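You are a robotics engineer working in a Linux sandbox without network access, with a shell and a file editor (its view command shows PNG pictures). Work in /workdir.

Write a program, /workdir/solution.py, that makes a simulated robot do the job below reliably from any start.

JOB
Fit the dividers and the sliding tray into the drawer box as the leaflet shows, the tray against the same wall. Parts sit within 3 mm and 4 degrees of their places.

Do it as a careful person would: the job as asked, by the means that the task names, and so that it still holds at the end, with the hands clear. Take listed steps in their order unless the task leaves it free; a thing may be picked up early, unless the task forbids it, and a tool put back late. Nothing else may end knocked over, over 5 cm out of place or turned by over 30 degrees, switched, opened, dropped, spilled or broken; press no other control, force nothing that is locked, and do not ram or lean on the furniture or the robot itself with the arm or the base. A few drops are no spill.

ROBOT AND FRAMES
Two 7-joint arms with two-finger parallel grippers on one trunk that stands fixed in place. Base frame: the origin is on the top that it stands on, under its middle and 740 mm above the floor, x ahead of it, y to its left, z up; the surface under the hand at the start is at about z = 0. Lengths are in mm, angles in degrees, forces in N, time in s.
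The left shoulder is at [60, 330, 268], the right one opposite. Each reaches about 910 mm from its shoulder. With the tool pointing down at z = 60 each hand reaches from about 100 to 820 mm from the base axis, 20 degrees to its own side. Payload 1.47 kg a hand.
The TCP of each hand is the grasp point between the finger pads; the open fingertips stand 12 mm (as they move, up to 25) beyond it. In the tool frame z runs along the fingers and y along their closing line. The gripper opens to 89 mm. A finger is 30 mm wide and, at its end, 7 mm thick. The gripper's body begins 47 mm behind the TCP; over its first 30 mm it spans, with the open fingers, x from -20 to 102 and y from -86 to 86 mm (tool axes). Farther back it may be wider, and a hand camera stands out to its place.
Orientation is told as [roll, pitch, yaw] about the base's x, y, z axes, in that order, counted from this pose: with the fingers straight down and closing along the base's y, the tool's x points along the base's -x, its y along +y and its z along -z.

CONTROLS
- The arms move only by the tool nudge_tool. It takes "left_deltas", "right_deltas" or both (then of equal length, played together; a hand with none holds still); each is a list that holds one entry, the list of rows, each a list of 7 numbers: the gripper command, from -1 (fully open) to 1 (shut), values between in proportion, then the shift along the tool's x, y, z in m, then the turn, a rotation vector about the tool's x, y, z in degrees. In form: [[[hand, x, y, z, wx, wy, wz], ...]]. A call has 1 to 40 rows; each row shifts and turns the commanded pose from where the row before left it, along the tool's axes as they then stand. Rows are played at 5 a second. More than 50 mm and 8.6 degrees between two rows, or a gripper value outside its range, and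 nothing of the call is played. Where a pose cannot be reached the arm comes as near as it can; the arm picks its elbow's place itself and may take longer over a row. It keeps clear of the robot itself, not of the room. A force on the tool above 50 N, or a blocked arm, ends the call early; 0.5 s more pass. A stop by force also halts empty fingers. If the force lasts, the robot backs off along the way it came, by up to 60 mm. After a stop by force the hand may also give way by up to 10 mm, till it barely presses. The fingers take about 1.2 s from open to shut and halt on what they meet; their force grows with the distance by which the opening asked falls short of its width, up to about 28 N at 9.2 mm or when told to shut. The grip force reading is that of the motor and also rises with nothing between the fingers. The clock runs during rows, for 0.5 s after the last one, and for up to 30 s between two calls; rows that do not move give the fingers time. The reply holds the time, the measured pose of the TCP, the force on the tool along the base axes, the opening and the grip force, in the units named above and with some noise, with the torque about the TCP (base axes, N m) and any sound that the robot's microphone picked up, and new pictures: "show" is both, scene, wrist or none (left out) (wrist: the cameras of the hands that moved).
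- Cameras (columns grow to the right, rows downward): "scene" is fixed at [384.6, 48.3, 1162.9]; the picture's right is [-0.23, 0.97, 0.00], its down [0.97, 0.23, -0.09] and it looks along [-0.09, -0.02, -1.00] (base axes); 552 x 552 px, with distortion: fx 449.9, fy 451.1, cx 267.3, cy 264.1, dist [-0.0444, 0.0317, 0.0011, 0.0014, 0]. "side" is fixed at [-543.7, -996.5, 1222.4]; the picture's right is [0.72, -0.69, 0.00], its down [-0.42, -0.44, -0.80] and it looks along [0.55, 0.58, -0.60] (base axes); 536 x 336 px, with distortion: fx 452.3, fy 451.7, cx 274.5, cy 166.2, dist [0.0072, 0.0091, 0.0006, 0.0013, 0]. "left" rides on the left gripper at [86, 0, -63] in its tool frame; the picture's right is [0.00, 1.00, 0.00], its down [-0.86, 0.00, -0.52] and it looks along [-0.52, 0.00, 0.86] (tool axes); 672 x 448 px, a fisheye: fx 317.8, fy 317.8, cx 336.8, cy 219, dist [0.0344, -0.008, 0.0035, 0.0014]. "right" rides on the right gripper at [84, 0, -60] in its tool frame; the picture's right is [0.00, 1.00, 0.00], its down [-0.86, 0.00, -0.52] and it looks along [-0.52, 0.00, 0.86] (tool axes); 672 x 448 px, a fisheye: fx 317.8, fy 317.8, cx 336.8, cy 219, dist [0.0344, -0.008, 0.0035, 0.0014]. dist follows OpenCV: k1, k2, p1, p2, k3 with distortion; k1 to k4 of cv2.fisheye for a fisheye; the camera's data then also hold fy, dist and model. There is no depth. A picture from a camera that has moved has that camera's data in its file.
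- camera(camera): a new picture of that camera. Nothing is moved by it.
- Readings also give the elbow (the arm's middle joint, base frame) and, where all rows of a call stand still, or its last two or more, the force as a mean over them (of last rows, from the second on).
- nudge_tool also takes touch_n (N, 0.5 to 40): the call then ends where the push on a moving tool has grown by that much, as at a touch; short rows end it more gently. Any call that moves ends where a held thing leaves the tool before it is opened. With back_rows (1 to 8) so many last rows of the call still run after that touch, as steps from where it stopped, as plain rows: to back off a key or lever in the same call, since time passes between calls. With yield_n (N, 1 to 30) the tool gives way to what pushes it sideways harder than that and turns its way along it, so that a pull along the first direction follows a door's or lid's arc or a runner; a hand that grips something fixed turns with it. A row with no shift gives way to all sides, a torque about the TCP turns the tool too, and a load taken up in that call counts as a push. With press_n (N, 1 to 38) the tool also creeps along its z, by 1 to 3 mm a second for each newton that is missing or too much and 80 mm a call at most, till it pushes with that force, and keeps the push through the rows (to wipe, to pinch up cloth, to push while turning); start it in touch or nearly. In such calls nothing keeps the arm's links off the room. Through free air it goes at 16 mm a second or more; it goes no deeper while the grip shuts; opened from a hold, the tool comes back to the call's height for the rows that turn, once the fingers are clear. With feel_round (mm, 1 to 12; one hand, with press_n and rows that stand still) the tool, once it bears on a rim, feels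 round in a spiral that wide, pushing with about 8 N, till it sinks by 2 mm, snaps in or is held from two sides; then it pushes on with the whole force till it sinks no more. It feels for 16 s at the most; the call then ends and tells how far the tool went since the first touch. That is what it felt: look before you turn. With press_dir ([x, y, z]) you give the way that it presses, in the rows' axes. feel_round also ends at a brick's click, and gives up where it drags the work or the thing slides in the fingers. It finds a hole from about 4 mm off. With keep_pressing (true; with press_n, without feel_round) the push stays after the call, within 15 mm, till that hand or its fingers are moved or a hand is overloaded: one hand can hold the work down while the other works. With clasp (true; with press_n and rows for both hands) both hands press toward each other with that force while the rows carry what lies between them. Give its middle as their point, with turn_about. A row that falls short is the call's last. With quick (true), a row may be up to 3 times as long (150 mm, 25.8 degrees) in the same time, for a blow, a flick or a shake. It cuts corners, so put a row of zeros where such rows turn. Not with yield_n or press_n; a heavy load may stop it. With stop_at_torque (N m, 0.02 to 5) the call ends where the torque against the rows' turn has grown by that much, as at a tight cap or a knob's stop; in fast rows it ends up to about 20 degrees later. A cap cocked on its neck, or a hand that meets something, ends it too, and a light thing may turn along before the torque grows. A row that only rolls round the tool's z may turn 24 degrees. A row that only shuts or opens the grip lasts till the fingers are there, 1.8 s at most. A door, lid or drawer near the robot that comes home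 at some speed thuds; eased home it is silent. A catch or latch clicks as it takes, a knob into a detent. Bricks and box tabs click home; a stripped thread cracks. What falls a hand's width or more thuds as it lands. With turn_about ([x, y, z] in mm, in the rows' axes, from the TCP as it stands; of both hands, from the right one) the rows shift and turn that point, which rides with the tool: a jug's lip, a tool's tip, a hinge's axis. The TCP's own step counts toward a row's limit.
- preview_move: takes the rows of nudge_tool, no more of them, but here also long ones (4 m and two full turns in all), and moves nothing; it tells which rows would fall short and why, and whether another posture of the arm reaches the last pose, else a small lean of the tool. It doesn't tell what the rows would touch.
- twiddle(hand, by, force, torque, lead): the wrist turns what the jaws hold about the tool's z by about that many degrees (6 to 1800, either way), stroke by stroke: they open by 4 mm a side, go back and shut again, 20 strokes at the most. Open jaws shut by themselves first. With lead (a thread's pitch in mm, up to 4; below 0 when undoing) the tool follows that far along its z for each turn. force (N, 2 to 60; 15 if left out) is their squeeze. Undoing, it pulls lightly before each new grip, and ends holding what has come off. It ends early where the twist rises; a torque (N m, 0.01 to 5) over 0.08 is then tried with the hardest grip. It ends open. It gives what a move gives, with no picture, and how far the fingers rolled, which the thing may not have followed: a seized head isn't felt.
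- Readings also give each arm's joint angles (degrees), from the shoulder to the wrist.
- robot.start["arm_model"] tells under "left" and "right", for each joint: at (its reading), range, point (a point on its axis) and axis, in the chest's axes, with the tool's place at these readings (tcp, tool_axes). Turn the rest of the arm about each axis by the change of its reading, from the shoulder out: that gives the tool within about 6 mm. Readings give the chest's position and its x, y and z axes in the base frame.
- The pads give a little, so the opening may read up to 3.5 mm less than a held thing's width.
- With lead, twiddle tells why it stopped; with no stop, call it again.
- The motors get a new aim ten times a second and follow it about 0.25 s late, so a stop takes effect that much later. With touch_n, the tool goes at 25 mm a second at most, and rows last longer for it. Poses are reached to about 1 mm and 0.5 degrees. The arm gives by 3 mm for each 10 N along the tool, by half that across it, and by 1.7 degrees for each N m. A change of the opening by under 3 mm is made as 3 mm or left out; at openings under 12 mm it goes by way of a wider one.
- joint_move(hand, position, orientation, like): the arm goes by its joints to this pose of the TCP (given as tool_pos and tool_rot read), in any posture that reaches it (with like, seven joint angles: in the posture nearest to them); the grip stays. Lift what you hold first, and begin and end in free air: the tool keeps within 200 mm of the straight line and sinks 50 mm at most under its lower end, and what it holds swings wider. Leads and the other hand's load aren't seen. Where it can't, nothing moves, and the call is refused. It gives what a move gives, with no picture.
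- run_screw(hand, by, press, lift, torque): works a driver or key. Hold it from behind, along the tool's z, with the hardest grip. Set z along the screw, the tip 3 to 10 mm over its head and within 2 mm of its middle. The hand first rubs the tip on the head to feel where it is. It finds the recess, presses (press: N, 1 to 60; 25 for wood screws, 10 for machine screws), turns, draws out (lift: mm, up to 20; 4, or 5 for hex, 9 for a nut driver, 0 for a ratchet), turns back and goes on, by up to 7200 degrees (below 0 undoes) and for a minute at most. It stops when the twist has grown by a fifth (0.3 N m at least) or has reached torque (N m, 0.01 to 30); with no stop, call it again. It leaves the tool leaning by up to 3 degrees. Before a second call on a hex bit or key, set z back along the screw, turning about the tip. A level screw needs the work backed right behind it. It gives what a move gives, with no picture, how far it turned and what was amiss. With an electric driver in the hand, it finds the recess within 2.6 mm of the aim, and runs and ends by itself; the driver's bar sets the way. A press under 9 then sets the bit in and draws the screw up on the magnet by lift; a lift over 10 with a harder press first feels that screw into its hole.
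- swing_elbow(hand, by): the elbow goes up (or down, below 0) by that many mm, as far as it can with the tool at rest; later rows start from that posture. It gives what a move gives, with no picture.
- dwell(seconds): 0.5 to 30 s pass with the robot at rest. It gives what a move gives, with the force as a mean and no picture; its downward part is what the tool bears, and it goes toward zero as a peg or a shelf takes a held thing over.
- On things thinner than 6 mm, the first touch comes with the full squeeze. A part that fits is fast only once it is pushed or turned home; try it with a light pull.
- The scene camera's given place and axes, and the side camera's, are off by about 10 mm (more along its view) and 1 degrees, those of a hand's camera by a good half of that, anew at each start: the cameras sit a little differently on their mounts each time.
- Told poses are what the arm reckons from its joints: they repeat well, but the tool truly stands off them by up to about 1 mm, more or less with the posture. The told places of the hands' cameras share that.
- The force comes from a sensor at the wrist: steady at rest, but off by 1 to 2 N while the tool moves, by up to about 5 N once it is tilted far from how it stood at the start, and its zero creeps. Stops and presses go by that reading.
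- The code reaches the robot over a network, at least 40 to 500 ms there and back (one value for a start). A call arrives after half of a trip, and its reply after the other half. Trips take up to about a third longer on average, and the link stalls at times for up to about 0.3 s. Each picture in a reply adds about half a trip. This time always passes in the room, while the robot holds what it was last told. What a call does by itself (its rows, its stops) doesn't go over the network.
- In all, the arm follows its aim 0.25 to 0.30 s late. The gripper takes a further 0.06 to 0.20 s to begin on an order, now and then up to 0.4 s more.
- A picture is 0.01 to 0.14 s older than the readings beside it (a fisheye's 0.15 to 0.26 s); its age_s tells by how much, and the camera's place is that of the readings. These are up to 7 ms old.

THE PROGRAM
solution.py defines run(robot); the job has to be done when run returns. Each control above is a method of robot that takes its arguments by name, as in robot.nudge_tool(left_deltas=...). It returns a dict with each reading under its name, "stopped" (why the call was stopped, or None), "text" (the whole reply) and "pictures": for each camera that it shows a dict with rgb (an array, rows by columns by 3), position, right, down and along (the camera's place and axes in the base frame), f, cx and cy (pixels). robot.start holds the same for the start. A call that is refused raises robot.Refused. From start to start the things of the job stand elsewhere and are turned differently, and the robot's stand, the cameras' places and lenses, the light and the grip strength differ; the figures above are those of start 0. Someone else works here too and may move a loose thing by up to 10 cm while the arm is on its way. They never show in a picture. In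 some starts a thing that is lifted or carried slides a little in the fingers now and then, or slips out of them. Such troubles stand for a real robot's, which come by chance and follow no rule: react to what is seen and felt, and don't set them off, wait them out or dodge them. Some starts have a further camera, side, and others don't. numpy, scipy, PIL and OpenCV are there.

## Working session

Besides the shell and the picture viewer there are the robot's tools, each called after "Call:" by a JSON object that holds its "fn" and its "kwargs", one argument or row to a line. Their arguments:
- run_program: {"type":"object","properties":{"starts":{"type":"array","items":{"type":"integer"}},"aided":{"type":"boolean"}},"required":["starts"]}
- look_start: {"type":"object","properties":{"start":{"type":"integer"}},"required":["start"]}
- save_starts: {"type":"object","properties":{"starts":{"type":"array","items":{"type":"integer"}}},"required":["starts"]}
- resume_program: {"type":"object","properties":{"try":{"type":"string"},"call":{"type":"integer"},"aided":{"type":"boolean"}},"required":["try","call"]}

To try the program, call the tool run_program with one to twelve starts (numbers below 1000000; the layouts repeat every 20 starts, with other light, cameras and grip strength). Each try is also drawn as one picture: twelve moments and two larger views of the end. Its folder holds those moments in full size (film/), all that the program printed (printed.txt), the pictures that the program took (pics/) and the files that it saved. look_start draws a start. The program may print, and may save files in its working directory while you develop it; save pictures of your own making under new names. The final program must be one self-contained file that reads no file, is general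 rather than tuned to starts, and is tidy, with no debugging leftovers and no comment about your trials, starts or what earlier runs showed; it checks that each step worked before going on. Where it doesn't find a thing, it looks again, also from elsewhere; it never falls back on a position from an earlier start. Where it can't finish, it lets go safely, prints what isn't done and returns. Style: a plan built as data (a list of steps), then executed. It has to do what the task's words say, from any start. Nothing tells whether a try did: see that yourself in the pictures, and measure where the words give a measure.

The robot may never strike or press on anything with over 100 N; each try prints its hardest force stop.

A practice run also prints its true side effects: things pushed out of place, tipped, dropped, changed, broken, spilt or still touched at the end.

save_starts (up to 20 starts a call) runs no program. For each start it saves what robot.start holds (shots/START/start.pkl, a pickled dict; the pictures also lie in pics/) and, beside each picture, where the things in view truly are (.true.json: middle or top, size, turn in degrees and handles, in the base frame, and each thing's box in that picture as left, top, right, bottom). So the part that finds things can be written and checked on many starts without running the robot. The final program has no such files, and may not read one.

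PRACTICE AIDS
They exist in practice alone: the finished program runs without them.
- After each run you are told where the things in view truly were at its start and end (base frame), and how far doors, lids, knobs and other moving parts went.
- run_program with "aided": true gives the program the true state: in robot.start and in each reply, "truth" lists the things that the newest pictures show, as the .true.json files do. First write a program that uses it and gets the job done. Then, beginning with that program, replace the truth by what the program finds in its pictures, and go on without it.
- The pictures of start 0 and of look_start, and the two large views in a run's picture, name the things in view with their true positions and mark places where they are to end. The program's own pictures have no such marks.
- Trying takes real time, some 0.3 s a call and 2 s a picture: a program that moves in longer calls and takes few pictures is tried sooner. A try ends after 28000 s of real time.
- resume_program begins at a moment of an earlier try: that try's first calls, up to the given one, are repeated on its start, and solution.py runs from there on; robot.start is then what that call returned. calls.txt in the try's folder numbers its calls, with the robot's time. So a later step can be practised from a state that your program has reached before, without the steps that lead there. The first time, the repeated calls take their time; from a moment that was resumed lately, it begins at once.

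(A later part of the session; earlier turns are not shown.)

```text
  SRC {'name': 'tray divider', 'centre': [441.0, -314.0, 27.0], 'size': [93.0, 6.0, 30.0], 'yaw': 0.0, 'tilt': 0, 'foot_top_z': [12.0, 42.0]}
 r to [ 441. -314.   74.] err [ 0.5  1.4 -0.6] [ 0.2  0.1 -0. ] f [-0.1 -0.1  0. ] tq [ 0.   -0.02  0.  ] gap 19.9 t 309.3  
 r to [ 441. -314.   51.] err [ 0.7  1.4 -0.3] [ 0.2  0.1 -0. ] f [ 0.  -0.2  0. ] tq [0.02 0.   0.01] gap 19.9 t 311.6  
 r to [ 441. -314.   51.] err [ 0.7  1.  -0.3] [ 0.1  0.1 -0. ] f [ 0.  -1.8  0. ] tq [-0.04  0.01 -0.02] gap 6.0 t 313.8  
 r to [ 441. -314.   76.] err [ 0.9  2.1 -0.5] [0.2 0.1 0.1] f [-0.4 -0.3 -0.3] tq [ 0.04 -0.06 -0.01] gap 6.0 t 315.5  
lift r to [ 441.  -314.   163.7] err [ 0.7  1.3 -0.7] [ 0.2  0.1 -0. ] f [-0.3  0.1 -0.1] tq [-0.04 -0.04  0.  ] gap 6.0 t 317.3  
  REL lift tray divider [-0.7  0.4 24. ] 0.0 0 [124.0, 154.0] gap 6.0 26.6
 r to [322.5 112.7 163.7] err [ 0.   0.6 -0.5] [ 0.3 -0.2 -0.1] f [-0.1 -0.2 -0.1] tq [0.01 0.   0.  ] gap 6.0 t 321.6  
hover r to [322.5 112.7 145.7] err [ 0.8  0.6 -0.2] [0.  0.  0.3] f [-0.2 -0.1  0. ] tq [ 0.   -0.04  0.  ] gap 6.0 t 323.0  
  REL hover tray divider [-0.3 -0.3 23.5] 90.0 0 [107.0, 137.0] gap 6.0 27.3
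  settle r to [322.  112.3 145.8] err [ 0.3  0.4 -0.4] [ 0.    0.   -0.02] f [-0.1  0.  -0.1] tq [-0.02 -0.03  0.  ] gap 6.0 t 324.5  
  settled [-0.2  0.  -0.3] [ 0.   0.  -0.2]
down r to [322.  112.3 103.7] err [0.7 0.8 5.1] [-0.1   0.   -0.02] f [-0.3 -0.6  1. ] tq [-0.05 -0.02  0.  ] gap 6.0 t 327.8 stopped in row 13 (right hand): the force on the tool changed by as much as was asked; the commanded pose now lies on the row's line, as far along as the tool got 
  BOTTOM 0.09999999999999432
grip r to [322.7 113.1 108.8] err [0.1 0.1 0. ] [0. 0. 0.] f [-0.2 -0.1  0.3] tq [ 0.   -0.03  0.  ] gap 13.9 t 329.7  
after r to [322.7 113.1 190. ] err [0.1 0.3 0.5] [ 0.1 -0.  -0. ] f [ 0.  -0.2 -0.2] tq [ 0.02  0.   -0.01] gap 13.9 t 331.5  
  END {'name': 'tray divider', 'centre': [323.0, 112.0, 85.0], 'size': [93.0, 6.0, 30.0], 'yaw': 90.0, 'tilt': 0, 'foot_top_z': [70.0, 100.0]}
final r to [425.5  24.  215. ] err [ 0.  -0.1  0. ] [ 0.2 -0.  -0.1] f [-0.3 -0.1  0. ] tq [ 0.   -0.04 -0.01] gap 13.9 t 335.4  
 r to [ 330. -420.  300.] err [-0.6  0.4 -0.3] [ 0.2 -0.  -0.1] f [-0.1 -0.1  0. ] tq [ 0.01 -0.01  0.  ] gap 13.9 t 339.2

start 10: the program ran to its end; ended at 333 s after 148 calls; force stops 0; side effects: none; picture: runs/006_start10/film.png
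truly, at the start (base frame, mm): long divider middle [371.0, 243.0, 35.0], turned 0.0 degrees; long divider middle [371.0, 351.0, 35.0], turned 0.0 degrees; cross divider middle [371.0, 171.0, 35.0], turned 0.0 degrees; cross divider middle [371.0, 207.0, 35.0], turned 0.0 degrees; cross divider middle [371.0, 279.0, 35.0], turned 0.0 degrees; cross divider middle [371.0, 315.0, 35.0], turned 0.0 degrees; sliding tray middle [371.0, -271.0, 30.0], turned -90.0 degrees; tray divider middle [301.0, -364.0, 27.0], turned 0.0 degrees; tray divider middle [441.0, -364.0, 27.0], turned 0.0 degrees; tray divider middle [371.0, -404.0, 27.0], turned 0.0 degrees; drawer box middle [371.0, -26.0, 62.0], turned -90.0 degrees; carton leaflet middle [676.0, 145.0, 133.0], turned 90.0 degrees; drawer kit board middle [371.0, -26.0, 13.0], turned -90.0 degrees; drawer leaflet middle [659.0, -362.0, 133.0], turned -89.0 degrees
truly, at the end (base frame, mm): long divider middle [341.0, -26.0, 43.0], turned -90.0 degrees; long divider middle [421.0, -26.0, 43.0], turned -90.0 degrees; cross divider middle [381.0, 58.0, 43.0], turned 0.0 degrees; cross divider middle [381.0, -110.0, 43.0], turned 0.0 degrees; cross divider middle [381.0, 2.0, 43.0], turned 0.0 degrees; cross divider middle [370.0, 316.0, 35.0], turned 0.0 degrees; sliding tray middle [382.0, 62.0, 83.0], turned -90.0 degrees; tray divider middle [440.0, 63.0, 85.0], turned 90.0 degrees; tray divider middle [324.0, 61.0, 106.0], turned 90.0 degrees; tray divider middle [382.0, 63.0, 85.0], turned 90.0 degrees; drawer leaflet middle [659.0, -362.0, 133.0], turned -89.0 degrees
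] tq [-0.11  0.07  0.  ] gap 20.1 t 301.8  
  SRC {'name': 'tray divider', 'centre': [441.0, -364.0, 27.0], 'size': [93.0, 6.0, 30.0], 'yaw': 0.0, 'tilt': 0, 'foot_top_z': [12.0, 42.0]}
 r to [ 441. -364.   74.] err [-1.3 -0.6  0.8] [-0.1 -0.1 -0. ] f [ 0.5  0.8 -0.5] tq [-0.13  0.07  0.  ] gap 20.1 t 304.3  
 r to [ 441. -364.   51.] err [-1.3 -0.7  1.2] [-0.1  0.   0. ] f [ 0.3  0.9 -0.3] tq [-0.14  0.04 -0.01] gap 20.1 t 306.5  
 r to [ 441. -364.   51.] err [-1.3 -0.5  1.3] [ 0.  -0.1  0. ] f [ 0.7  2.1 -0.4] tq [-0.1   0.06  0.  ] gap 6.0 t 308.7  
 r to [ 441. -364.   76.] err [-1.1 -0.6  1. ] [-0.1 -0.   0.1] f [ 0.3  0.8 -0.6] tq [-0.12  0.07  0.01] gap 6.0 t 310.2  
lift r to [ 441.  -364.   165.3] err [-1.1 -1.3  0.6] [-0.1 -0.1 -0. ] f [ 0.6  0.8 -0.6] tq [-0.13  0.09  0.  ] gap 6.0 t 312.0  
  REL lift tray divider [ 1.1 -0.3 26.9] 0.0 0 [124.0, 154.0] gap 6.0 27.3
 r to [323.5  60.7 165.3] err [ 0.8 -0.9 -0.9] [-0.2  0.2 -0.3] f [ 0.4  0.8 -0.6] tq [-0.12  0.06 -0.01] gap 6.0 t 316.1  
hover r to [323.5  60.7 147.3] err [ 0.1 -0.5 -0.7] [-0.2  0.2 -0.3] f [ 0.7  0.8 -0.5] tq [-0.13  0.09  0.  ] gap 6.0 t 318.3  
  REL hover tray divider [ 0.9 -0.5 27.6] 90.0 1 [104.0, 135.0] gap 6.0 27.2
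  settle r to [323.4  61.  147.7] err [ 0.1 -1.  -1.2] [-0.12 -0.08  0.02] f [ 0.7  0.7 -0.6] tq [-0.13  0.09 -0.01] gap 6.0 t 319.8  
  settle r to [323.4  61.4 148.2] err [-0.4 -0.3 -0.6] [-0.12 -0.2   0.14] f [ 0.5  0.8 -0.4] tq [-0.13  0.07  0.  ] gap 6.0 t 321.2  
  settled [-0.5  0.4  0.3] [ 0.  -0.2  0.2]
down r to [323.4  61.4 105.3] err [ 0.4 -0.7 35. ] [-0.12 -0.1   0.14] f [ 0.5  0.7 -0.5] tq [-0.12  0.07  0.  ] gap 6.0 t 322.9 stopped in row 5 (right hand): the force on the tool changed by as much as was asked; the commanded pose now lies on the row's line, as far along as the tool got 
  BOTTOM 30.000000000000014
grip r to [323.8  60.7 140.3] err [-0.5  0.   0.7] [0. 0. 0.] f [ 0.6  0.8 -0.5] tq [-0.13  0.08  0.  ] gap 14.1 t 324.4  
after r to [323.8  60.7 190. ] err [-0.4 -0.1  0.1] [0. 0. 0.] f [ 0.4  0.7 -0.6] tq [-0.12  0.05  0.  ] gap 14.1 t 326.0  
  END {'name': 'tray divider', 'centre': [324.0, 61.0, 106.0], 'size': [93.0, 6.0, 30.0], 'yaw': 90.0, 'tilt': 10, 'foot_top_z': [83.0, 129.0]}
final r to [425.5 -26.  215. ] err [-0.3  0.2  0.3] [ 0.   0.2 -0.5] f [ 0.3  0.7 -0.6] tq [-0.12  0.04  0.  ] gap 14.1 t 329.8  
 r to [ 330. -420.  300.] err [-2.4  0.6  1.1] [ 0.   0.2 -0.4] f [ 0.6  0.8 -0.7] tq [-0.13  0.09 -0.01] gap 14.1 t 333.2

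start 12: the program ran to its end; ended at 312 s after 148 calls; force stops 0; side effects: none; picture: runs/006_start12/film.png
truly, at the start (base frame, mm): long divider middle [371.0, 243.0, 35.0], turned 0.0 degrees; long divider middle [371.0, 351.0, 35.0], turned 0.0 degrees; cross divider middle [371.0, 171.0, 35.0], turned 0.0 degrees; cross divider middle [371.0, 207.0, 35.0], turned 0.0 degrees; cross divider middle [371.0, 279.0, 35.0], turned 0.0 degrees; cross divider middle [371.0, 315.0, 35.0], turned 0.0 degrees; sliding tray middle [371.0, -271.0, 30.0], turned -90.0 degrees; tray divider middle [301.0, -364.0, 27.0], turned 0.0 degrees; tray divider middle [441.0, -364.0, 27.0], turned 0.0 degrees; tray divider middle [371.0, -404.0, 27.0], turned 0.0 degrees; drawer box middle [371.0, -26.0, 62.0], turned -90.0 degrees; drawer kit board middle [371.0, -26.0, 13.0], turned -90.0 degrees; carton leaflet middle [676.0, 145.0, 133.0], turned 90.0 degrees; drawer leaflet middle [643.0, -344.0, 133.0], turned -90.0 degrees
truly, at the end (base frame, mm): long divider middle [341.0, -26.0, 43.0], turned -90.0 degrees; long divider middle [421.0, -26.0, 43.0], turned -90.0 degrees; cross divider middle [381.0, 58.0, 43.0], turned 0.0 degrees; cross divider middle [381.0, -110.0, 43.0], turned 0.0 degrees; cross divider middle [381.0, 2.0, 43.0], turned 0.0 degrees; cross divider middle [381.0, -54.0, 43.0], turned 0.0 degrees; sliding tray middle [382.0, 62.0, 83.0], turned -90.0 degrees; tray divider middle [440.0, 63.0, 106.0], turned 90.0 degrees; tray divider middle [324.0, 61.0, 85.0], turned 90.0 degrees; tray divider middle [382.0, 62.0, 85.0], turned 90.0 degrees; drawer leaflet middle [643.0, -344.0, 133.0], turned -90.0 degrees
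0.7 -3.8] [0.3 0.3 0.1] f [ 0.   0.  -0.2] tq [-0.01 -0.01  0.  ] gap 20.0 t 282.8  
  SRC {'name': 'tray divider', 'centre': [441.0, -364.0, 27.0], 'size': [93.0, 6.0, 30.0], 'yaw': 0.0, 'tilt': 0, 'foot_top_z': [12.0, 42.0]}
 r to [ 441. -364.   74.] err [-0.4  0.2 -3.5] [0.3 0.3 0.1] f [ 0.   0.3 -0.1] tq [-0.05 -0.01  0.  ] gap 20.0 t 285.0  
 r to [ 441. -364.   51.] err [-0.5 -0.1 -3.9] [0.3 0.3 0.1] f [-0.1  0.2  0.1] tq [-0.04 -0.02  0.  ] gap 20.0 t 287.0  
 r to [ 441. -364.   51.] err [-0.5 -0.1 -3.8] [0.3 0.3 0.1] f [0.  0.1 0.1] tq [-0.03 -0.02  0.01] gap 6.1 t 288.9  
 r to [ 441. -364.   76.] err [-0.4  0.2 -3.4] [0.3 0.3 0.1] f [ 0.1  0.1 -0.3] tq [-0.02  0.02  0.01] gap 6.1 t 290.3  
lift r to [ 441.  -364.   160.2] err [ 0.1 -0.7 -3.1] [0.3 0.3 0.1] f [ 0.2  0.3 -0.4] tq [-0.04  0.02  0.01] gap 6.1 t 291.9  
  REL lift tray divider [ 0.   0.4 20.1] 0.0 0 [122.0, 152.0] gap 6.1 24.3
 r to [323.5  61.5 160.2] err [ 0.2 -0.6 -0.2] [ 0.5 -0.1 -0.2] f [-0.1 -0.1 -0.6] tq [-0.02 -0.05  0.01] gap 6.1 t 295.1  
hover r to [323.5  61.5 142.2] err [-0.3 -0.6 -0.1] [ 0.4 -0.1 -0.2] f [ 0.1  0.2 -0.3] tq [-0.02  0.01  0.01] gap 6.1 t 296.3  
  REL hover tray divider [-0.   0.8 20.1] 90.0 1 [106.0, 137.0] gap 6.1 24.3
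  settle r to [323.7  61.9 142.3] err [ 0.2 -0.3 -0.2] [ 0.64 -0.16 -0.32] f [ 0.1  0.2 -0.5] tq [-0.04  0.02  0.  ] gap 6.1 t 297.6  
  settle r to [323.4  61.8 142.3] err [ 0.6 -0.1 -0.2] [0.48 0.08 0.06] f [0.1 0.3 0. ] tq [-0.05  0.01  0.01] gap 6.1 t 298.9  
  settled [ 0.5  0.2 -0.1] [-0.   0.2  0.3]
down r to [323.4  61.8 100.2] err [ 0.8 -0.3  4.8] [0.38 0.08 0.06] f [-0.2 -0.2  0.8] tq [-0.09  0.03 -0.02] gap 6.1 t 301.9 stopped in row 12 (right hand): the force on the tool changed by as much as was asked; the commanded pose now lies on the row's line, as far along as the tool got 
  BOTTOM -0.20000000000000284
grip r to [324.2  61.5 105. ] err [0. 0. 0.] [0. 0. 0.] f [ 0.2  0.  -0.2] tq [0.   0.03 0.  ] gap 14.1 t 303.6  
after r to [324.2  61.5 190. ] err [-0.5  0.6 -0.2] [0. 0. 0.] f [ 0.1  0.1 -0.2] tq [-0.02  0.    0.01] gap 14.1 t 305.2  
  END {'name': 'tray divider', 'centre': [324.0, 61.0, 85.0], 'size': [93.0, 6.0, 30.0], 'yaw': 90.0, 'tilt': 0, 'foot_top_z': [70.0, 100.0]}
final r to [425.5 -26.  215. ] err [-0.7  0.2  0.5] [0.1 0.  0.1] f [ 0.   0.2 -0.2] tq [-0.03 -0.01  0.  ] gap 14.1 t 308.7  
 r to [ 330. -420.  300.] err [-1.2  0.6  0.4] [0.1 0.  0.2] f [ 0.1  0.1 -0.4] tq [-0.01  0.01  0.02] gap 14.1 t 312.0

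start 14: the program ran to its end; ended at 358 s after 145 calls; force stops 0; side effects: none; picture: runs/006_start14/film.png
truly, at the start (base frame, mm): long divider middle [371.0, 293.0, 35.0], turned 0.0 degrees; long divider middle [371.0, 401.0, 35.0], turned 0.0 degrees; cross divider middle [371.0, 221.0, 35.0], turned 0.0 degrees; cross divider middle [371.0, 257.0, 35.0], turned 0.0 degrees; cross divider middle [371.0, 329.0, 35.0], turned 0.0 degrees; cross divider middle [371.0, 365.0, 35.0], turned 0.0 degrees; sliding tray middle [371.0, -221.0, 30.0], turned -90.0 degrees; tray divider middle [301.0, -314.0, 27.0], turned 0.0 degrees; tray divider middle [441.0, -314.0, 27.0], turned 0.0 degrees; tray divider middle [371.0, -354.0, 27.0], turned 0.0 degrees; drawer leaflet middle [644.0, -305.0, 133.0], turned -89.0 degrees; drawer box middle [371.0, 24.0, 62.0], turned -90.0 degrees; drawer kit board middle [371.0, 24.0, 13.0], turned -90.0 degrees; label feeder middle [834.0, -155.0, 38.0], turned 90.0 degrees; carton leaflet middle [676.0, 195.0, 133.0], turned 90.0 degrees; contents label middle [860.0, -155.0, 75.0], turned 90.0 degrees
truly, at the end (base frame, mm): long divider middle [341.0, 24.0, 43.0], turned -90.0 degrees; long divider middle [421.0, 24.0, 43.0], turned -90.0 degrees; cross divider middle [381.0, 108.0, 43.0], turned 0.0 degrees; cross divider middle [380.0, -60.0, 43.0], turned 0.0 degrees; cross divider middle [380.0, 52.0, 43.0], turned 0.0 degrees; cross divider middle [380.0, -4.0, 43.0], turned 0.0 degrees; sliding tray middle [381.0, 112.0, 83.0], turned -90.0 degrees; tray divider middle [439.0, 112.0, 85.0], turned 90.0 degrees; tray divider middle [323.0, 112.0, 85.0], turned 90.0 degrees;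 tray divider middle [381.0, 112.0, 85.0], turned 90.0 degrees; drawer leaflet middle [644.0, -305.0, 133.0], turned -89.0 degrees
 85.0], 'size': [93.0, 6.0, 30.0], 'yaw': 90.0, 'tilt': 0, 'foot_top_z': [70.0, 100.0]}
 r to [ 407.5 -314.   190. ] err [ 0.3  0.5 -1. ] [-0.1 -0.1 -0. ] f [0.2 0.1 0. ] tq [-0.01  0.02  0.02] gap 19.9 t 324.5  
look r to [ 407.5 -314.   102. ] err [ 0.  -0.3 -1.2] [-0.1 -0.1  0.1] f [ 0.   0.1 -0.1] tq [-0.03 -0.02  0.02] gap 19.9 t 327.2  
  SRC {'name': 'tray divider', 'centre': [441.0, -314.0, 27.0], 'size': [93.0, 6.0, 30.0], 'yaw': 0.0, 'tilt': 0, 'foot_top_z': [12.0, 42.0]}
 r to [ 441. -314.   74.] err [ 0.9  0.1 -1. ] [-0.1 -0.1  0.1] f [0.1 0.4 0. ] tq [-0.06  0.01  0.02] gap 19.9 t 329.1  
 r to [ 441. -314.   51.] err [ 0.4  0.1 -0.7] [-0.1 -0.1 -0. ] f [0. 0. 0.] tq [ 0.   -0.01  0.03] gap 19.9 t 331.4  
 r to [ 441. -314.   51.] err [ 0.3  0.1 -0.9] [-0.1 -0.1  0.1] f [0.2 0.2 0.1] tq [-0.02  0.02  0.02] gap 5.9 t 333.8  
 r to [ 441. -314.   76.] err [ 0.8  0.  -0.7] [-0.1 -0.1  0.1] f [0.2 0.1 0.2] tq [-0.02  0.02  0.02] gap 5.9 t 335.5  
lift r to [ 441.  -314.   163.1] err [ 0.1  0.  -1.2] [-0.1  0.   0. ] f [ 0.2  0.1 -0.2] tq [-0.02  0.02  0.02] gap 5.9 t 337.4  
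  REL lift tray divider [-0.1 -0.  22.9] 0.0 0 [124.0, 154.0] gap 5.9 26.8
 r to [322.5 112.3 163.1] err [-0.4 -0.2 -1. ] [-0.1 -0.2 -0.2] f [-0.1  0.1 -0.2] tq [-0.02 -0.02  0.02] gap 5.9 t 340.9  
hover r to [322.5 112.3 145.1] err [ 0.  -0.4 -1.4] [ 0.  -0.2  0.2] f [ 0.1  0.  -0.1] tq [-0.01  0.    0.02] gap 5.9 t 342.4  
  REL hover tray divider [ 0.1  0.4 22.7] 90.0 0 [106.0, 136.0] gap 5.9 27.4
  settled [ 0.  -0.4 -1.4] [ 0.  -0.2  0.2]
down r to [322.5 112.3 103.1] err [0.4 0.1 4.7] [ 0.  -0.2  0.2] f [0.3 0.  0.8] tq [-0.01  0.    0.01] gap 5.9 t 345.8 stopped in row 12 (right hand): the force on the tool changed by as much as was asked; the commanded pose now lies on the row's line, as far along as the tool got 
  BOTTOM -0.30000000000001137
grip r to [322.9 112.4 107.8] err [-0.1  0.   0. ] [0. 0. 0.] f [ 0.   0.  -0.1] tq [0.   0.   0.02] gap 14.0 t 347.7  
after r to [322.9 112.4 190. ] err [-0.4  0.1  0. ] [ 0.1  0.  -0. ] f [0.2 0.2 0.1] tq [-0.03  0.02  0.02] gap 14.0 t 349.6  
  END {'name': 'tray divider', 'centre': [323.0, 112.0, 85.0], 'size': [93.0, 6.0, 30.0], 'yaw': 90.0, 'tilt': 0, 'foot_top_z': [70.0, 100.0]}
final r to [425.5  24.  215. ] err [0.  0.1 0.4] [ 0.1 -0.1 -0.1] f [0.1 0.1 0. ] tq [-0.02  0.    0.01] gap 14.0 t 353.6  
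 r to [ 330. -420.  300.] err [-1.1 -0.2  0.8] [ 0.1 -0.2 -0.1] f [0.1 0.1 0.1] tq [-0.01  0.    0.02] gap 14.0 t 357.5

start 15: the program ran to its end; ended at 305 s after 145 calls; force stops 0; side effects: none; picture: runs/006_start15/film.png
truly, at the start (base frame, mm): long divider middle [371.0, 393.0, 35.0], turned 0.0 degrees; long divider middle [371.0, 501.0, 35.0], turned 0.0 degrees; cross divider middle [371.0, 321.0, 35.0], turned 0.0 degrees; cross divider middle [371.0, 357.0, 35.0], turned 0.0 degrees; cross divider middle [371.0, 429.0, 35.0], turned 0.0 degrees; cross divider middle [371.0, 465.0, 35.0], turned 0.0 degrees; sliding tray middle [371.0, -121.0, 30.0], turned -90.0 degrees; tray divider middle [301.0, -214.0, 27.0], turned 0.0 degrees; tray divider middle [441.0, -214.0, 27.0], turned 0.0 degrees; tray divider middle [371.0, -254.0, 27.0], turned 0.0 degrees; drawer box middle [371.0, 124.0, 62.0], turned -90.0 degrees; drawer kit board middle [371.0, 124.0, 13.0], turned -90.0 degrees; carton leaflet middle [676.0, 295.0, 133.0], turned 90.0 degrees
truly, at the end (base frame, mm): long divider middle [341.0, 124.0, 43.0], turned -90.0 degrees; long divider middle [421.0, 124.0, 43.0], turned -90.0 degrees; cross divider middle [381.0, 208.0, 43.0], turned 0.0 degrees; cross divider middle [381.0, 40.0, 43.0], turned 0.0 degrees; cross divider middle [381.0, 152.0, 43.0], turned 0.0 degrees; cross divider middle [381.0, 96.0, 43.0], turned 0.0 degrees; sliding tray middle [380.0, 212.0, 83.0], turned -90.0 degrees; tray divider middle [438.0, 212.0, 85.0], turned 90.0 degrees; tray divider middle [322.0, 211.0, 85.0], turned 90.0 degrees; tray divider middle [380.0, 212.0, 85.0], turned 90.0 degrees; drawer box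 middle [371.0, 124.0, 62.0], turned -90.0 degrees; drawer kit board middle [371.0, 124.0, 13.0], turned -90.0 degrees; carton leaflet middle [676.0, 295.0, 133.0], turned 90.0 degrees
ze': [93.0, 6.0, 30.0], 'yaw': 90.0, 'tilt': 0, 'foot_top_z': [70.0, 100.0]}
 r to [ 407.5 -214.   190. ] err [-0.4 -0.6  0.1] [ 0.1  0.1 -0.2] f [ 0.1 -0.2  0.4] tq [ 0.02  0.02 -0.01] gap 20.1 t 277.4  
look r to [ 407.5 -214.   102. ] err [ 0.1  0.1 -0.2] [ 0.   0.1 -0.1] f [0.1 0.1 0.1] tq [-0.02  0.01  0.  ] gap 20.1 t 279.0  
  SRC {'name': 'tray divider', 'centre': [441.0, -214.0, 27.0], 'size': [93.0, 6.0, 30.0], 'yaw': 0.0, 'tilt': 0, 'foot_top_z': [12.0, 42.0]}
 r to [ 441. -214.   74.] err [ 0.4  0.2 -0.6] [ 0.   0.1 -0.1] f [ 0.3 -0.5  0.2] tq [ 0.07  0.05 -0.01] gap 20.1 t 280.4  
 r to [ 441. -214.   51.] err [0.6 0.4 0. ] [ 0.   0.1 -0.1] f [-0.2 -0.2  0. ] tq [ 0.03 -0.03 -0.01] gap 20.1 t 282.4  
 r to [ 441. -214.   51.] err [ 0.5  0.4 -0.1] [ 0.   0.1 -0.1] f [ 0.  -0.4  0. ] tq [ 0.04  0.   -0.01] gap 6.0 t 284.4  
 r to [ 441. -214.   76.] err [ 0.3  0.3 -0.2] [ 0.   0.1 -0.1] f [ 0.3 -0.3 -0.1] tq [ 0.03  0.05 -0.01] gap 6.0 t 285.8  
lift r to [ 441.  -214.   163.9] err [ 0.1  0.  -0.5] [ 0.   0.1 -0.1] f [ 0.2 -0.3 -0.3] tq [ 0.03  0.03 -0.01] gap 6.0 t 287.4  
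  REL lift tray divider [-1.1  0.  23.4] 0.0 0 [124.0, 155.0] gap 6.0 27.3
 r to [321.5 212.5 163.9] err [ 1.2 -0.1 -1.2] [ 0.   0.1 -0.3] f [ 0.5 -0.2 -0.1] tq [ 0.04  0.05 -0.01] gap 6.0 t 290.4  
hover r to [321.5 212.5 145.9] err [ 0.1  0.1 -0.1] [ 0.1 -0.1 -0.2] f [ 0.2 -0.3 -0.5] tq [ 0.03  0.02 -0.01] gap 6.0 t 291.6  
  REL hover tray divider [-0.6  0.4 23.8] 90.0 0 [107.0, 137.0] gap 6.0 26.8
  settled [ 0.1  0.1 -0.1] [ 0.1 -0.1 -0.2]
down r to [321.5 212.5 103.9] err [0.2 0.1 5.1] [-0.  -0.1 -0.2] f [ 0.1 -0.1  1.4] tq [-0.05  0.01 -0.01] gap 6.0 t 294.7 stopped in row 12 (right hand): the force on the tool changed by as much as was asked; the commanded pose now lies on the row's line, as far along as the tool got 
  BOTTOM 0.09999999999999432
grip r to [321.7 212.6 109. ] err [0. 0. 0.] [0. 0. 0.] f [ 0.1 -0.1  0.1] tq [0.   0.02 0.  ] gap 14.1 t 296.1  
after r to [321.7 212.6 190. ] err [-0.2  0.3 -0.5] [0. 0. 0.] f [-0.2 -0.3  0.2] tq [ 0.03 -0.03 -0.01] gap 14.1 t 297.7  
  END {'name': 'tray divider', 'centre': [322.0, 211.0, 85.0], 'size': [93.0, 6.0, 30.0], 'yaw': 90.0, 'tilt': 0, 'foot_top_z': [70.0, 100.0]}
final r to [425.5 124.  215. ] err [-0.2 -0.1  0.3] [-0.  -0.1 -0.1] f [-0.2  0.1  0. ] tq [-0.02 -0.03 -0.01] gap 14.1 t 301.2  
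 r to [ 330. -420.  300.] err [ 0.2 -0.8  1.1] [-0.  -0.1 -0.1] f [0.3 0.  0. ] tq [ 0.    0.05 -0.01] gap 14.1 t 305.0

start 17: the program ran to its end; ended at 343 s after 142 calls; force stops 0; side effects: none; picture: runs/006_start17/film.png
truly, at the start (base frame, mm): long divider middle [371.0, 193.0, 35.0], turned 0.0 degrees; long divider middle [371.0, 301.0, 35.0], turned 0.0 degrees; cross divider middle [371.0, 121.0, 35.0], turned 0.0 degrees; cross divider middle [371.0, 157.0, 35.0], turned 0.0 degrees; cross divider middle [371.0, 229.0, 35.0], turned 0.0 degrees; cross divider middle [371.0, 265.0, 35.0], turned 0.0 degrees; sliding tray middle [327.0, -317.0, 30.0], turned 91.0 degrees; tray divider middle [301.0, -414.0, 27.0], turned 0.0 degrees; tray divider middle [441.0, -414.0, 27.0], turned 0.0 degrees; tray divider middle [371.0, -454.0, 27.0], turned 0.0 degrees; drawer box middle [371.0, -76.0, 62.0], turned -90.0 degrees; drawer leaflet middle [643.0, -358.0, 133.0], turned -89.0 degrees; drawer kit board middle [371.0, -76.0, 13.0], turned -90.0 degrees; carton leaflet middle [676.0, 95.0, 133.0], turned 90.0 degrees
truly, at the end (base frame, mm): long divider middle [341.0, -76.0, 43.0], turned -90.0 degrees; long divider middle [421.0, -76.0, 43.0], turned -90.0 degrees; cross divider middle [381.0, 8.0, 43.0], turned 0.0 degrees; cross divider middle [381.0, -160.0, 43.0], turned 0.0 degrees; cross divider middle [381.0, -48.0, 43.0], turned 0.0 degrees; cross divider middle [381.0, -104.0, 43.0], turned 0.0 degrees; sliding tray middle [381.0, 12.0, 83.0], turned 90.0 degrees; tray divider middle [439.0, 12.0, 85.0], turned 90.0 degrees; tray divider middle [323.0, 12.0, 85.0], turned 90.0 degrees; tray divider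 middle [381.0, 11.0, 107.0], turned 90.0 degrees; drawer leaflet middle [643.0, -358.0, 133.0], turned -89.0 degrees; drawer box middle [371.0, -76.0, 62.0], turned -90.0 degrees
-0.4  0.5 -0.9] [ 0.1 -0.1  0.1] f [0.1 0.  0.1] tq [0.01 0.03 0.  ] gap 20.0 t 309.3  
look r to [ 407.5 -414.   102. ] err [-0.2 -0.1 -0.5] [ 0.1 -0.1  0. ] f [ 0.1 -0.2 -0.1] tq [0.03 0.02 0.01] gap 20.0 t 311.1  
  SRC {'name': 'tray divider', 'centre': [441.0, -414.0, 27.0], 'size': [93.0, 6.0, 30.0], 'yaw': 0.0, 'tilt': 0, 'foot_top_z': [12.0, 42.0]}
 r to [ 441. -414.   74.] err [-0.4 -0.2 -0.6] [ 0.1 -0.1  0. ] f [-0.1  0.3 -0.2] tq [-0.05 -0.01  0.  ] gap 20.0 t 312.9  
 r to [ 441. -414.   51.] err [-0.4  0.4 -0.4] [ 0.1 -0.1  0. ] f [0.  0.1 0. ] tq [-0.02  0.01  0.01] gap 20.0 t 315.2  
 r to [ 441. -414.   51.] err [-0.3  0.4 -0.3] [ 0.1 -0.1  0. ] f [0. 0. 0.] tq [-0.01  0.01  0.02] gap 6.1 t 317.4  
 r to [ 441. -414.   76.] err [-0.4  0.7 -1.1] [ 0.1 -0.2  0. ] f [ 0.  -0.1 -0.1] tq [0.02 0.   0.  ] gap 6.1 t 319.0  
lift r to [ 441.  -414.   163.7] err [-0.6 -0.1 -1.1] [ 0.1 -0.1  0. ] f [-0.1  0.1 -0.3] tq [-0.02 -0.01  0.  ] gap 6.1 t 320.9  
  REL lift tray divider [ 0.6 -0.1 23.6] 0.0 0 [124.0, 154.0] gap 6.1 27.1
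 r to [322.5  11.7 163.7] err [ 0.4 -0.7 -0.2] [ 0.3  0.1 -0.1] f [-0.1 -0.2 -0.2] tq [0.03 0.   0.  ] gap 6.1 t 325.1  
hover r to [322.5  11.7 145.7] err [ 0.2 -0.6 -0.1] [ 0.3  0.1 -0.1] f [ 0.  -0.2 -0.1] tq [0.03 0.   0.01] gap 6.1 t 326.6  
  REL hover tray divider [-0.2  0.3 23.6] 90.0 0 [107.0, 137.0] gap 6.1 27.0
  settle r to [322.4  12.1 145.8] err [ 0.3 -0.8 -0.2] [-0.02  0.06 -0.16] f [ 0.  -0.2  0. ] tq [0.03 0.01 0.01] gap 6.1 t 328.2  
  settled [ 0.2 -0.4 -0.1] [-0.2  0.  -0.1]
down r to [322.4  12.1 103.7] err [ 0.5 -0.2  4.8] [ 0.28  0.06 -0.06] f [-0.1 -0.3  1. ] tq [0.02 0.02 0.01] gap 6.1 t 331.5 stopped in row 13 (right hand): the force on the tool changed by as much as was asked; the commanded pose now lies on the row's line, as far along as the tool got 
  BOTTOM -0.20000000000000284
grip r to [322.9  11.9 108.5] err [0. 0. 0.] [0. 0. 0.] f [ 0.   0.  -0.1] tq [0.01 0.01 0.01] gap 14.1 t 333.2  
after r to [322.9  11.9 190. ] err [0.  0.3 0.2] [0. 0. 0.] f [-0.2  0.  -0.1] tq [ 0.01 -0.02  0.01] gap 14.1 t 335.1  
  END {'name': 'tray divider', 'centre': [323.0, 12.0, 85.0], 'size': [93.0, 6.0, 30.0], 'yaw': 90.0, 'tilt': 0, 'foot_top_z': [70.0, 100.0]}
final r to [425.5 -76.  215. ] err [0.1 0.7 0.1] [-0.2  0.  -0.1] f [-0.4  0.1  0.1] tq [-0.01 -0.05  0.  ] gap 14.1 t 338.9  
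 r to [ 330. -420.  300.] err [-0.1  1.5  0.9] [-0.2  0.   0. ] f [-0.2  0.1  0. ] tq [-0.02 -0.02  0.01] gap 14.1 t 343.2

start 18: the program ran to its end; ended at 330 s after 144 calls; force stops 0; side effects: none; picture: runs/006_start18/film.png
truly, at the start (base frame, mm): long divider middle [371.0, 293.0, 35.0], turned 0.0 degrees; long divider middle [371.0, 401.0, 35.0], turned 0.0 degrees; cross divider middle [371.0, 221.0, 35.0], turned 0.0 degrees; cross divider middle [371.0, 257.0, 35.0], turned 0.0 degrees; cross divider middle [371.0, 329.0, 35.0], turned 0.0 degrees; cross divider middle [371.0, 365.0, 35.0], turned 0.0 degrees; sliding tray middle [371.0, -221.0, 30.0], turned -90.0 degrees; tray divider middle [301.0, -314.0, 27.0], turned 0.0 degrees; tray divider middle [441.0, -314.0, 27.0], turned 0.0 degrees; tray divider middle [371.0, -354.0, 27.0], turned 0.0 degrees; drawer box middle [371.0, 24.0, 62.0], turned -90.0 degrees; drawer kit board middle [371.0, 24.0, 13.0], turned -90.0 degrees; drawer leaflet middle [643.0, -303.0, 133.0], turned -90.0 degrees
truly, at the end (base frame, mm): long divider middle [341.0, 32.0, 43.0], turned -90.0 degrees; long divider middle [421.0, 32.0, 43.0], turned -90.0 degrees; cross divider middle [381.0, 82.0, 107.0], turned 1.0 degrees; cross divider middle [380.0, 109.0, 112.0], turned 2.0 degrees; cross divider middle [380.0, 60.0, 43.0], turned 0.0 degrees; cross divider middle [370.0, 373.0, 35.0], turned 0.0 degrees; sliding tray middle [379.0, 236.0, 68.0], turned -90.0 degrees; tray divider middle [440.0, 121.0, 128.0], turned 90.0 degrees; tray divider middle [322.0, 121.0, 127.0], turned 90.0 degrees; tray divider middle [381.0, 108.0, 131.0], turned 91.0 degrees; drawer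 leaflet middle [643.0, -303.0, 133.0], turned -90.0 degrees
rr [-1.2  0.1  0.5] [ 0.   0.  -0.1] f [0.1 0.1 0.6] tq [-0.02  0.01  0.01] gap 19.9 t 298.9  
  SRC {'name': 'tray divider', 'centre': [441.0, -306.0, 27.0], 'size': [93.0, 6.0, 30.0], 'yaw': 0.0, 'tilt': 0, 'foot_top_z': [12.0, 42.0]}
 r to [ 441. -306.   74.] err [-0.5  0.5 -0.1] [ 0.   0.  -0.1] f [0.1 0.1 0.3] tq [-0.02  0.01  0.  ] gap 19.9 t 300.8  
 r to [ 441. -306.   51.] err [-0.8  0.4  0.7] [ 0.   0.  -0.1] f [ 0.  -0.1  0.4] tq [ 0.02 -0.02  0.01] gap 19.9 t 303.0  
 r to [ 441. -306.   51.] err [-0.8  0.3  0.7] [0. 0. 0.] f [ 0.1 -0.9  0.4] tq [0.02 0.   0.03] gap 5.9 t 305.3  
 r to [ 441. -306.   76.] err [-0.7  0.4  0.2] [-0.  -0.1 -0.1] f [0.1 0.4 0.2] tq [-0.06 -0.01  0.  ] gap 5.9 t 306.9  
lift r to [ 441.  -306.   164.7] err [-0.6  0.3  0.8] [ 0.   0.  -0.1] f [0.  0.1 0. ] tq [-0.01 -0.02 -0.01] gap 5.9 t 308.8  
  REL lift tray divider [ 0.6  0.3 24.5] 0.0 0 [126.0, 156.0] gap 5.9 27.1
 r to [321.5 116.2 164.7] err [-0.3  1.   0.3] [ 0.2 -0.2 -0.1] f [ 0.  -0.2  0.3] tq [ 0.03 -0.02  0.01] gap 5.9 t 312.4  
hover r to [321.5 116.2 146.7] err [0.7 3.4 9.6] [ 0.2 -0.2 -0.1] f [-2.  -0.1 13.8] tq [-0.18  0.02 -0.02] gap 5.9 t 313.9  
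  REL hover tray divider [ 0.3 -0.3 26.3] 90.0 4 [111.0, 148.0] gap 5.9 27.6
  settle r to [321.1 114.2 140.9] err [ 0.9  6.8 12.7] [ 0.82 -0.42  0.04] f [-0.5  4.  17.4] tq [-0.09 -0.01  0.01] gap 5.9 t 315.5  
  settle r to [320.8 111.3 136.8] err [ 1.3  9.4 15.2] [ 1.44 -0.79  0.39] f [ 0.1  7.3 19.3] tq [ 0.02 -0.01  0.03] gap 5.9 t 317.0  
  settled [0.6 4.5 5.3] [ 0.9 -0.5  0.4]
down r to [320.8 111.3 104.7] err [ 1.1  8.9 45.8] [ 1.64 -0.89  0.39] f [-0.1  0.1  0.1] tq [-0.01 -0.03  0.  ] gap 5.9 t 318.4 stopped in row 3 (right hand): the force on the tool changed by as much as was asked; the commanded pose now lies on the row's line, as far along as the tool got 
  BOTTOM 40.8
grip r to [321.9 120.2 150.5] err [0.1 0.3 0.5] [0. 0. 0.] f [-0.1  0.   0.1] tq [ 0.   -0.03  0.  ] gap 14.0 t 320.3  
after r to [321.9 120.2 190. ] err [0.  0.3 0.4] [0. 0. 0.] f [-0.2  0.   0.3] tq [-0.01 -0.04  0.  ] gap 14.0 t 321.8  
  END {'name': 'tray divider', 'centre': [322.0, 121.0, 127.0], 'size': [93.0, 6.0, 30.0], 'yaw': 90.0, 'tilt': 13, 'foot_top_z': [102.0, 152.0]}
final r to [425.5  24.  215. ] err [0.5 0.8 0.5] [-0.1 -0.1  0.1] f [0.  0.  0.2] tq [ 0.01 -0.02  0.  ] gap 14.0 t 325.6  
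 r to [ 330. -420.  300.] err [-0.8  0.3  1.2] [ 0.  -0.1  0.1] f [ 0.1 -0.3  0.2] tq [0.05 0.01 0.  ] gap 14.0 t 329.4
```

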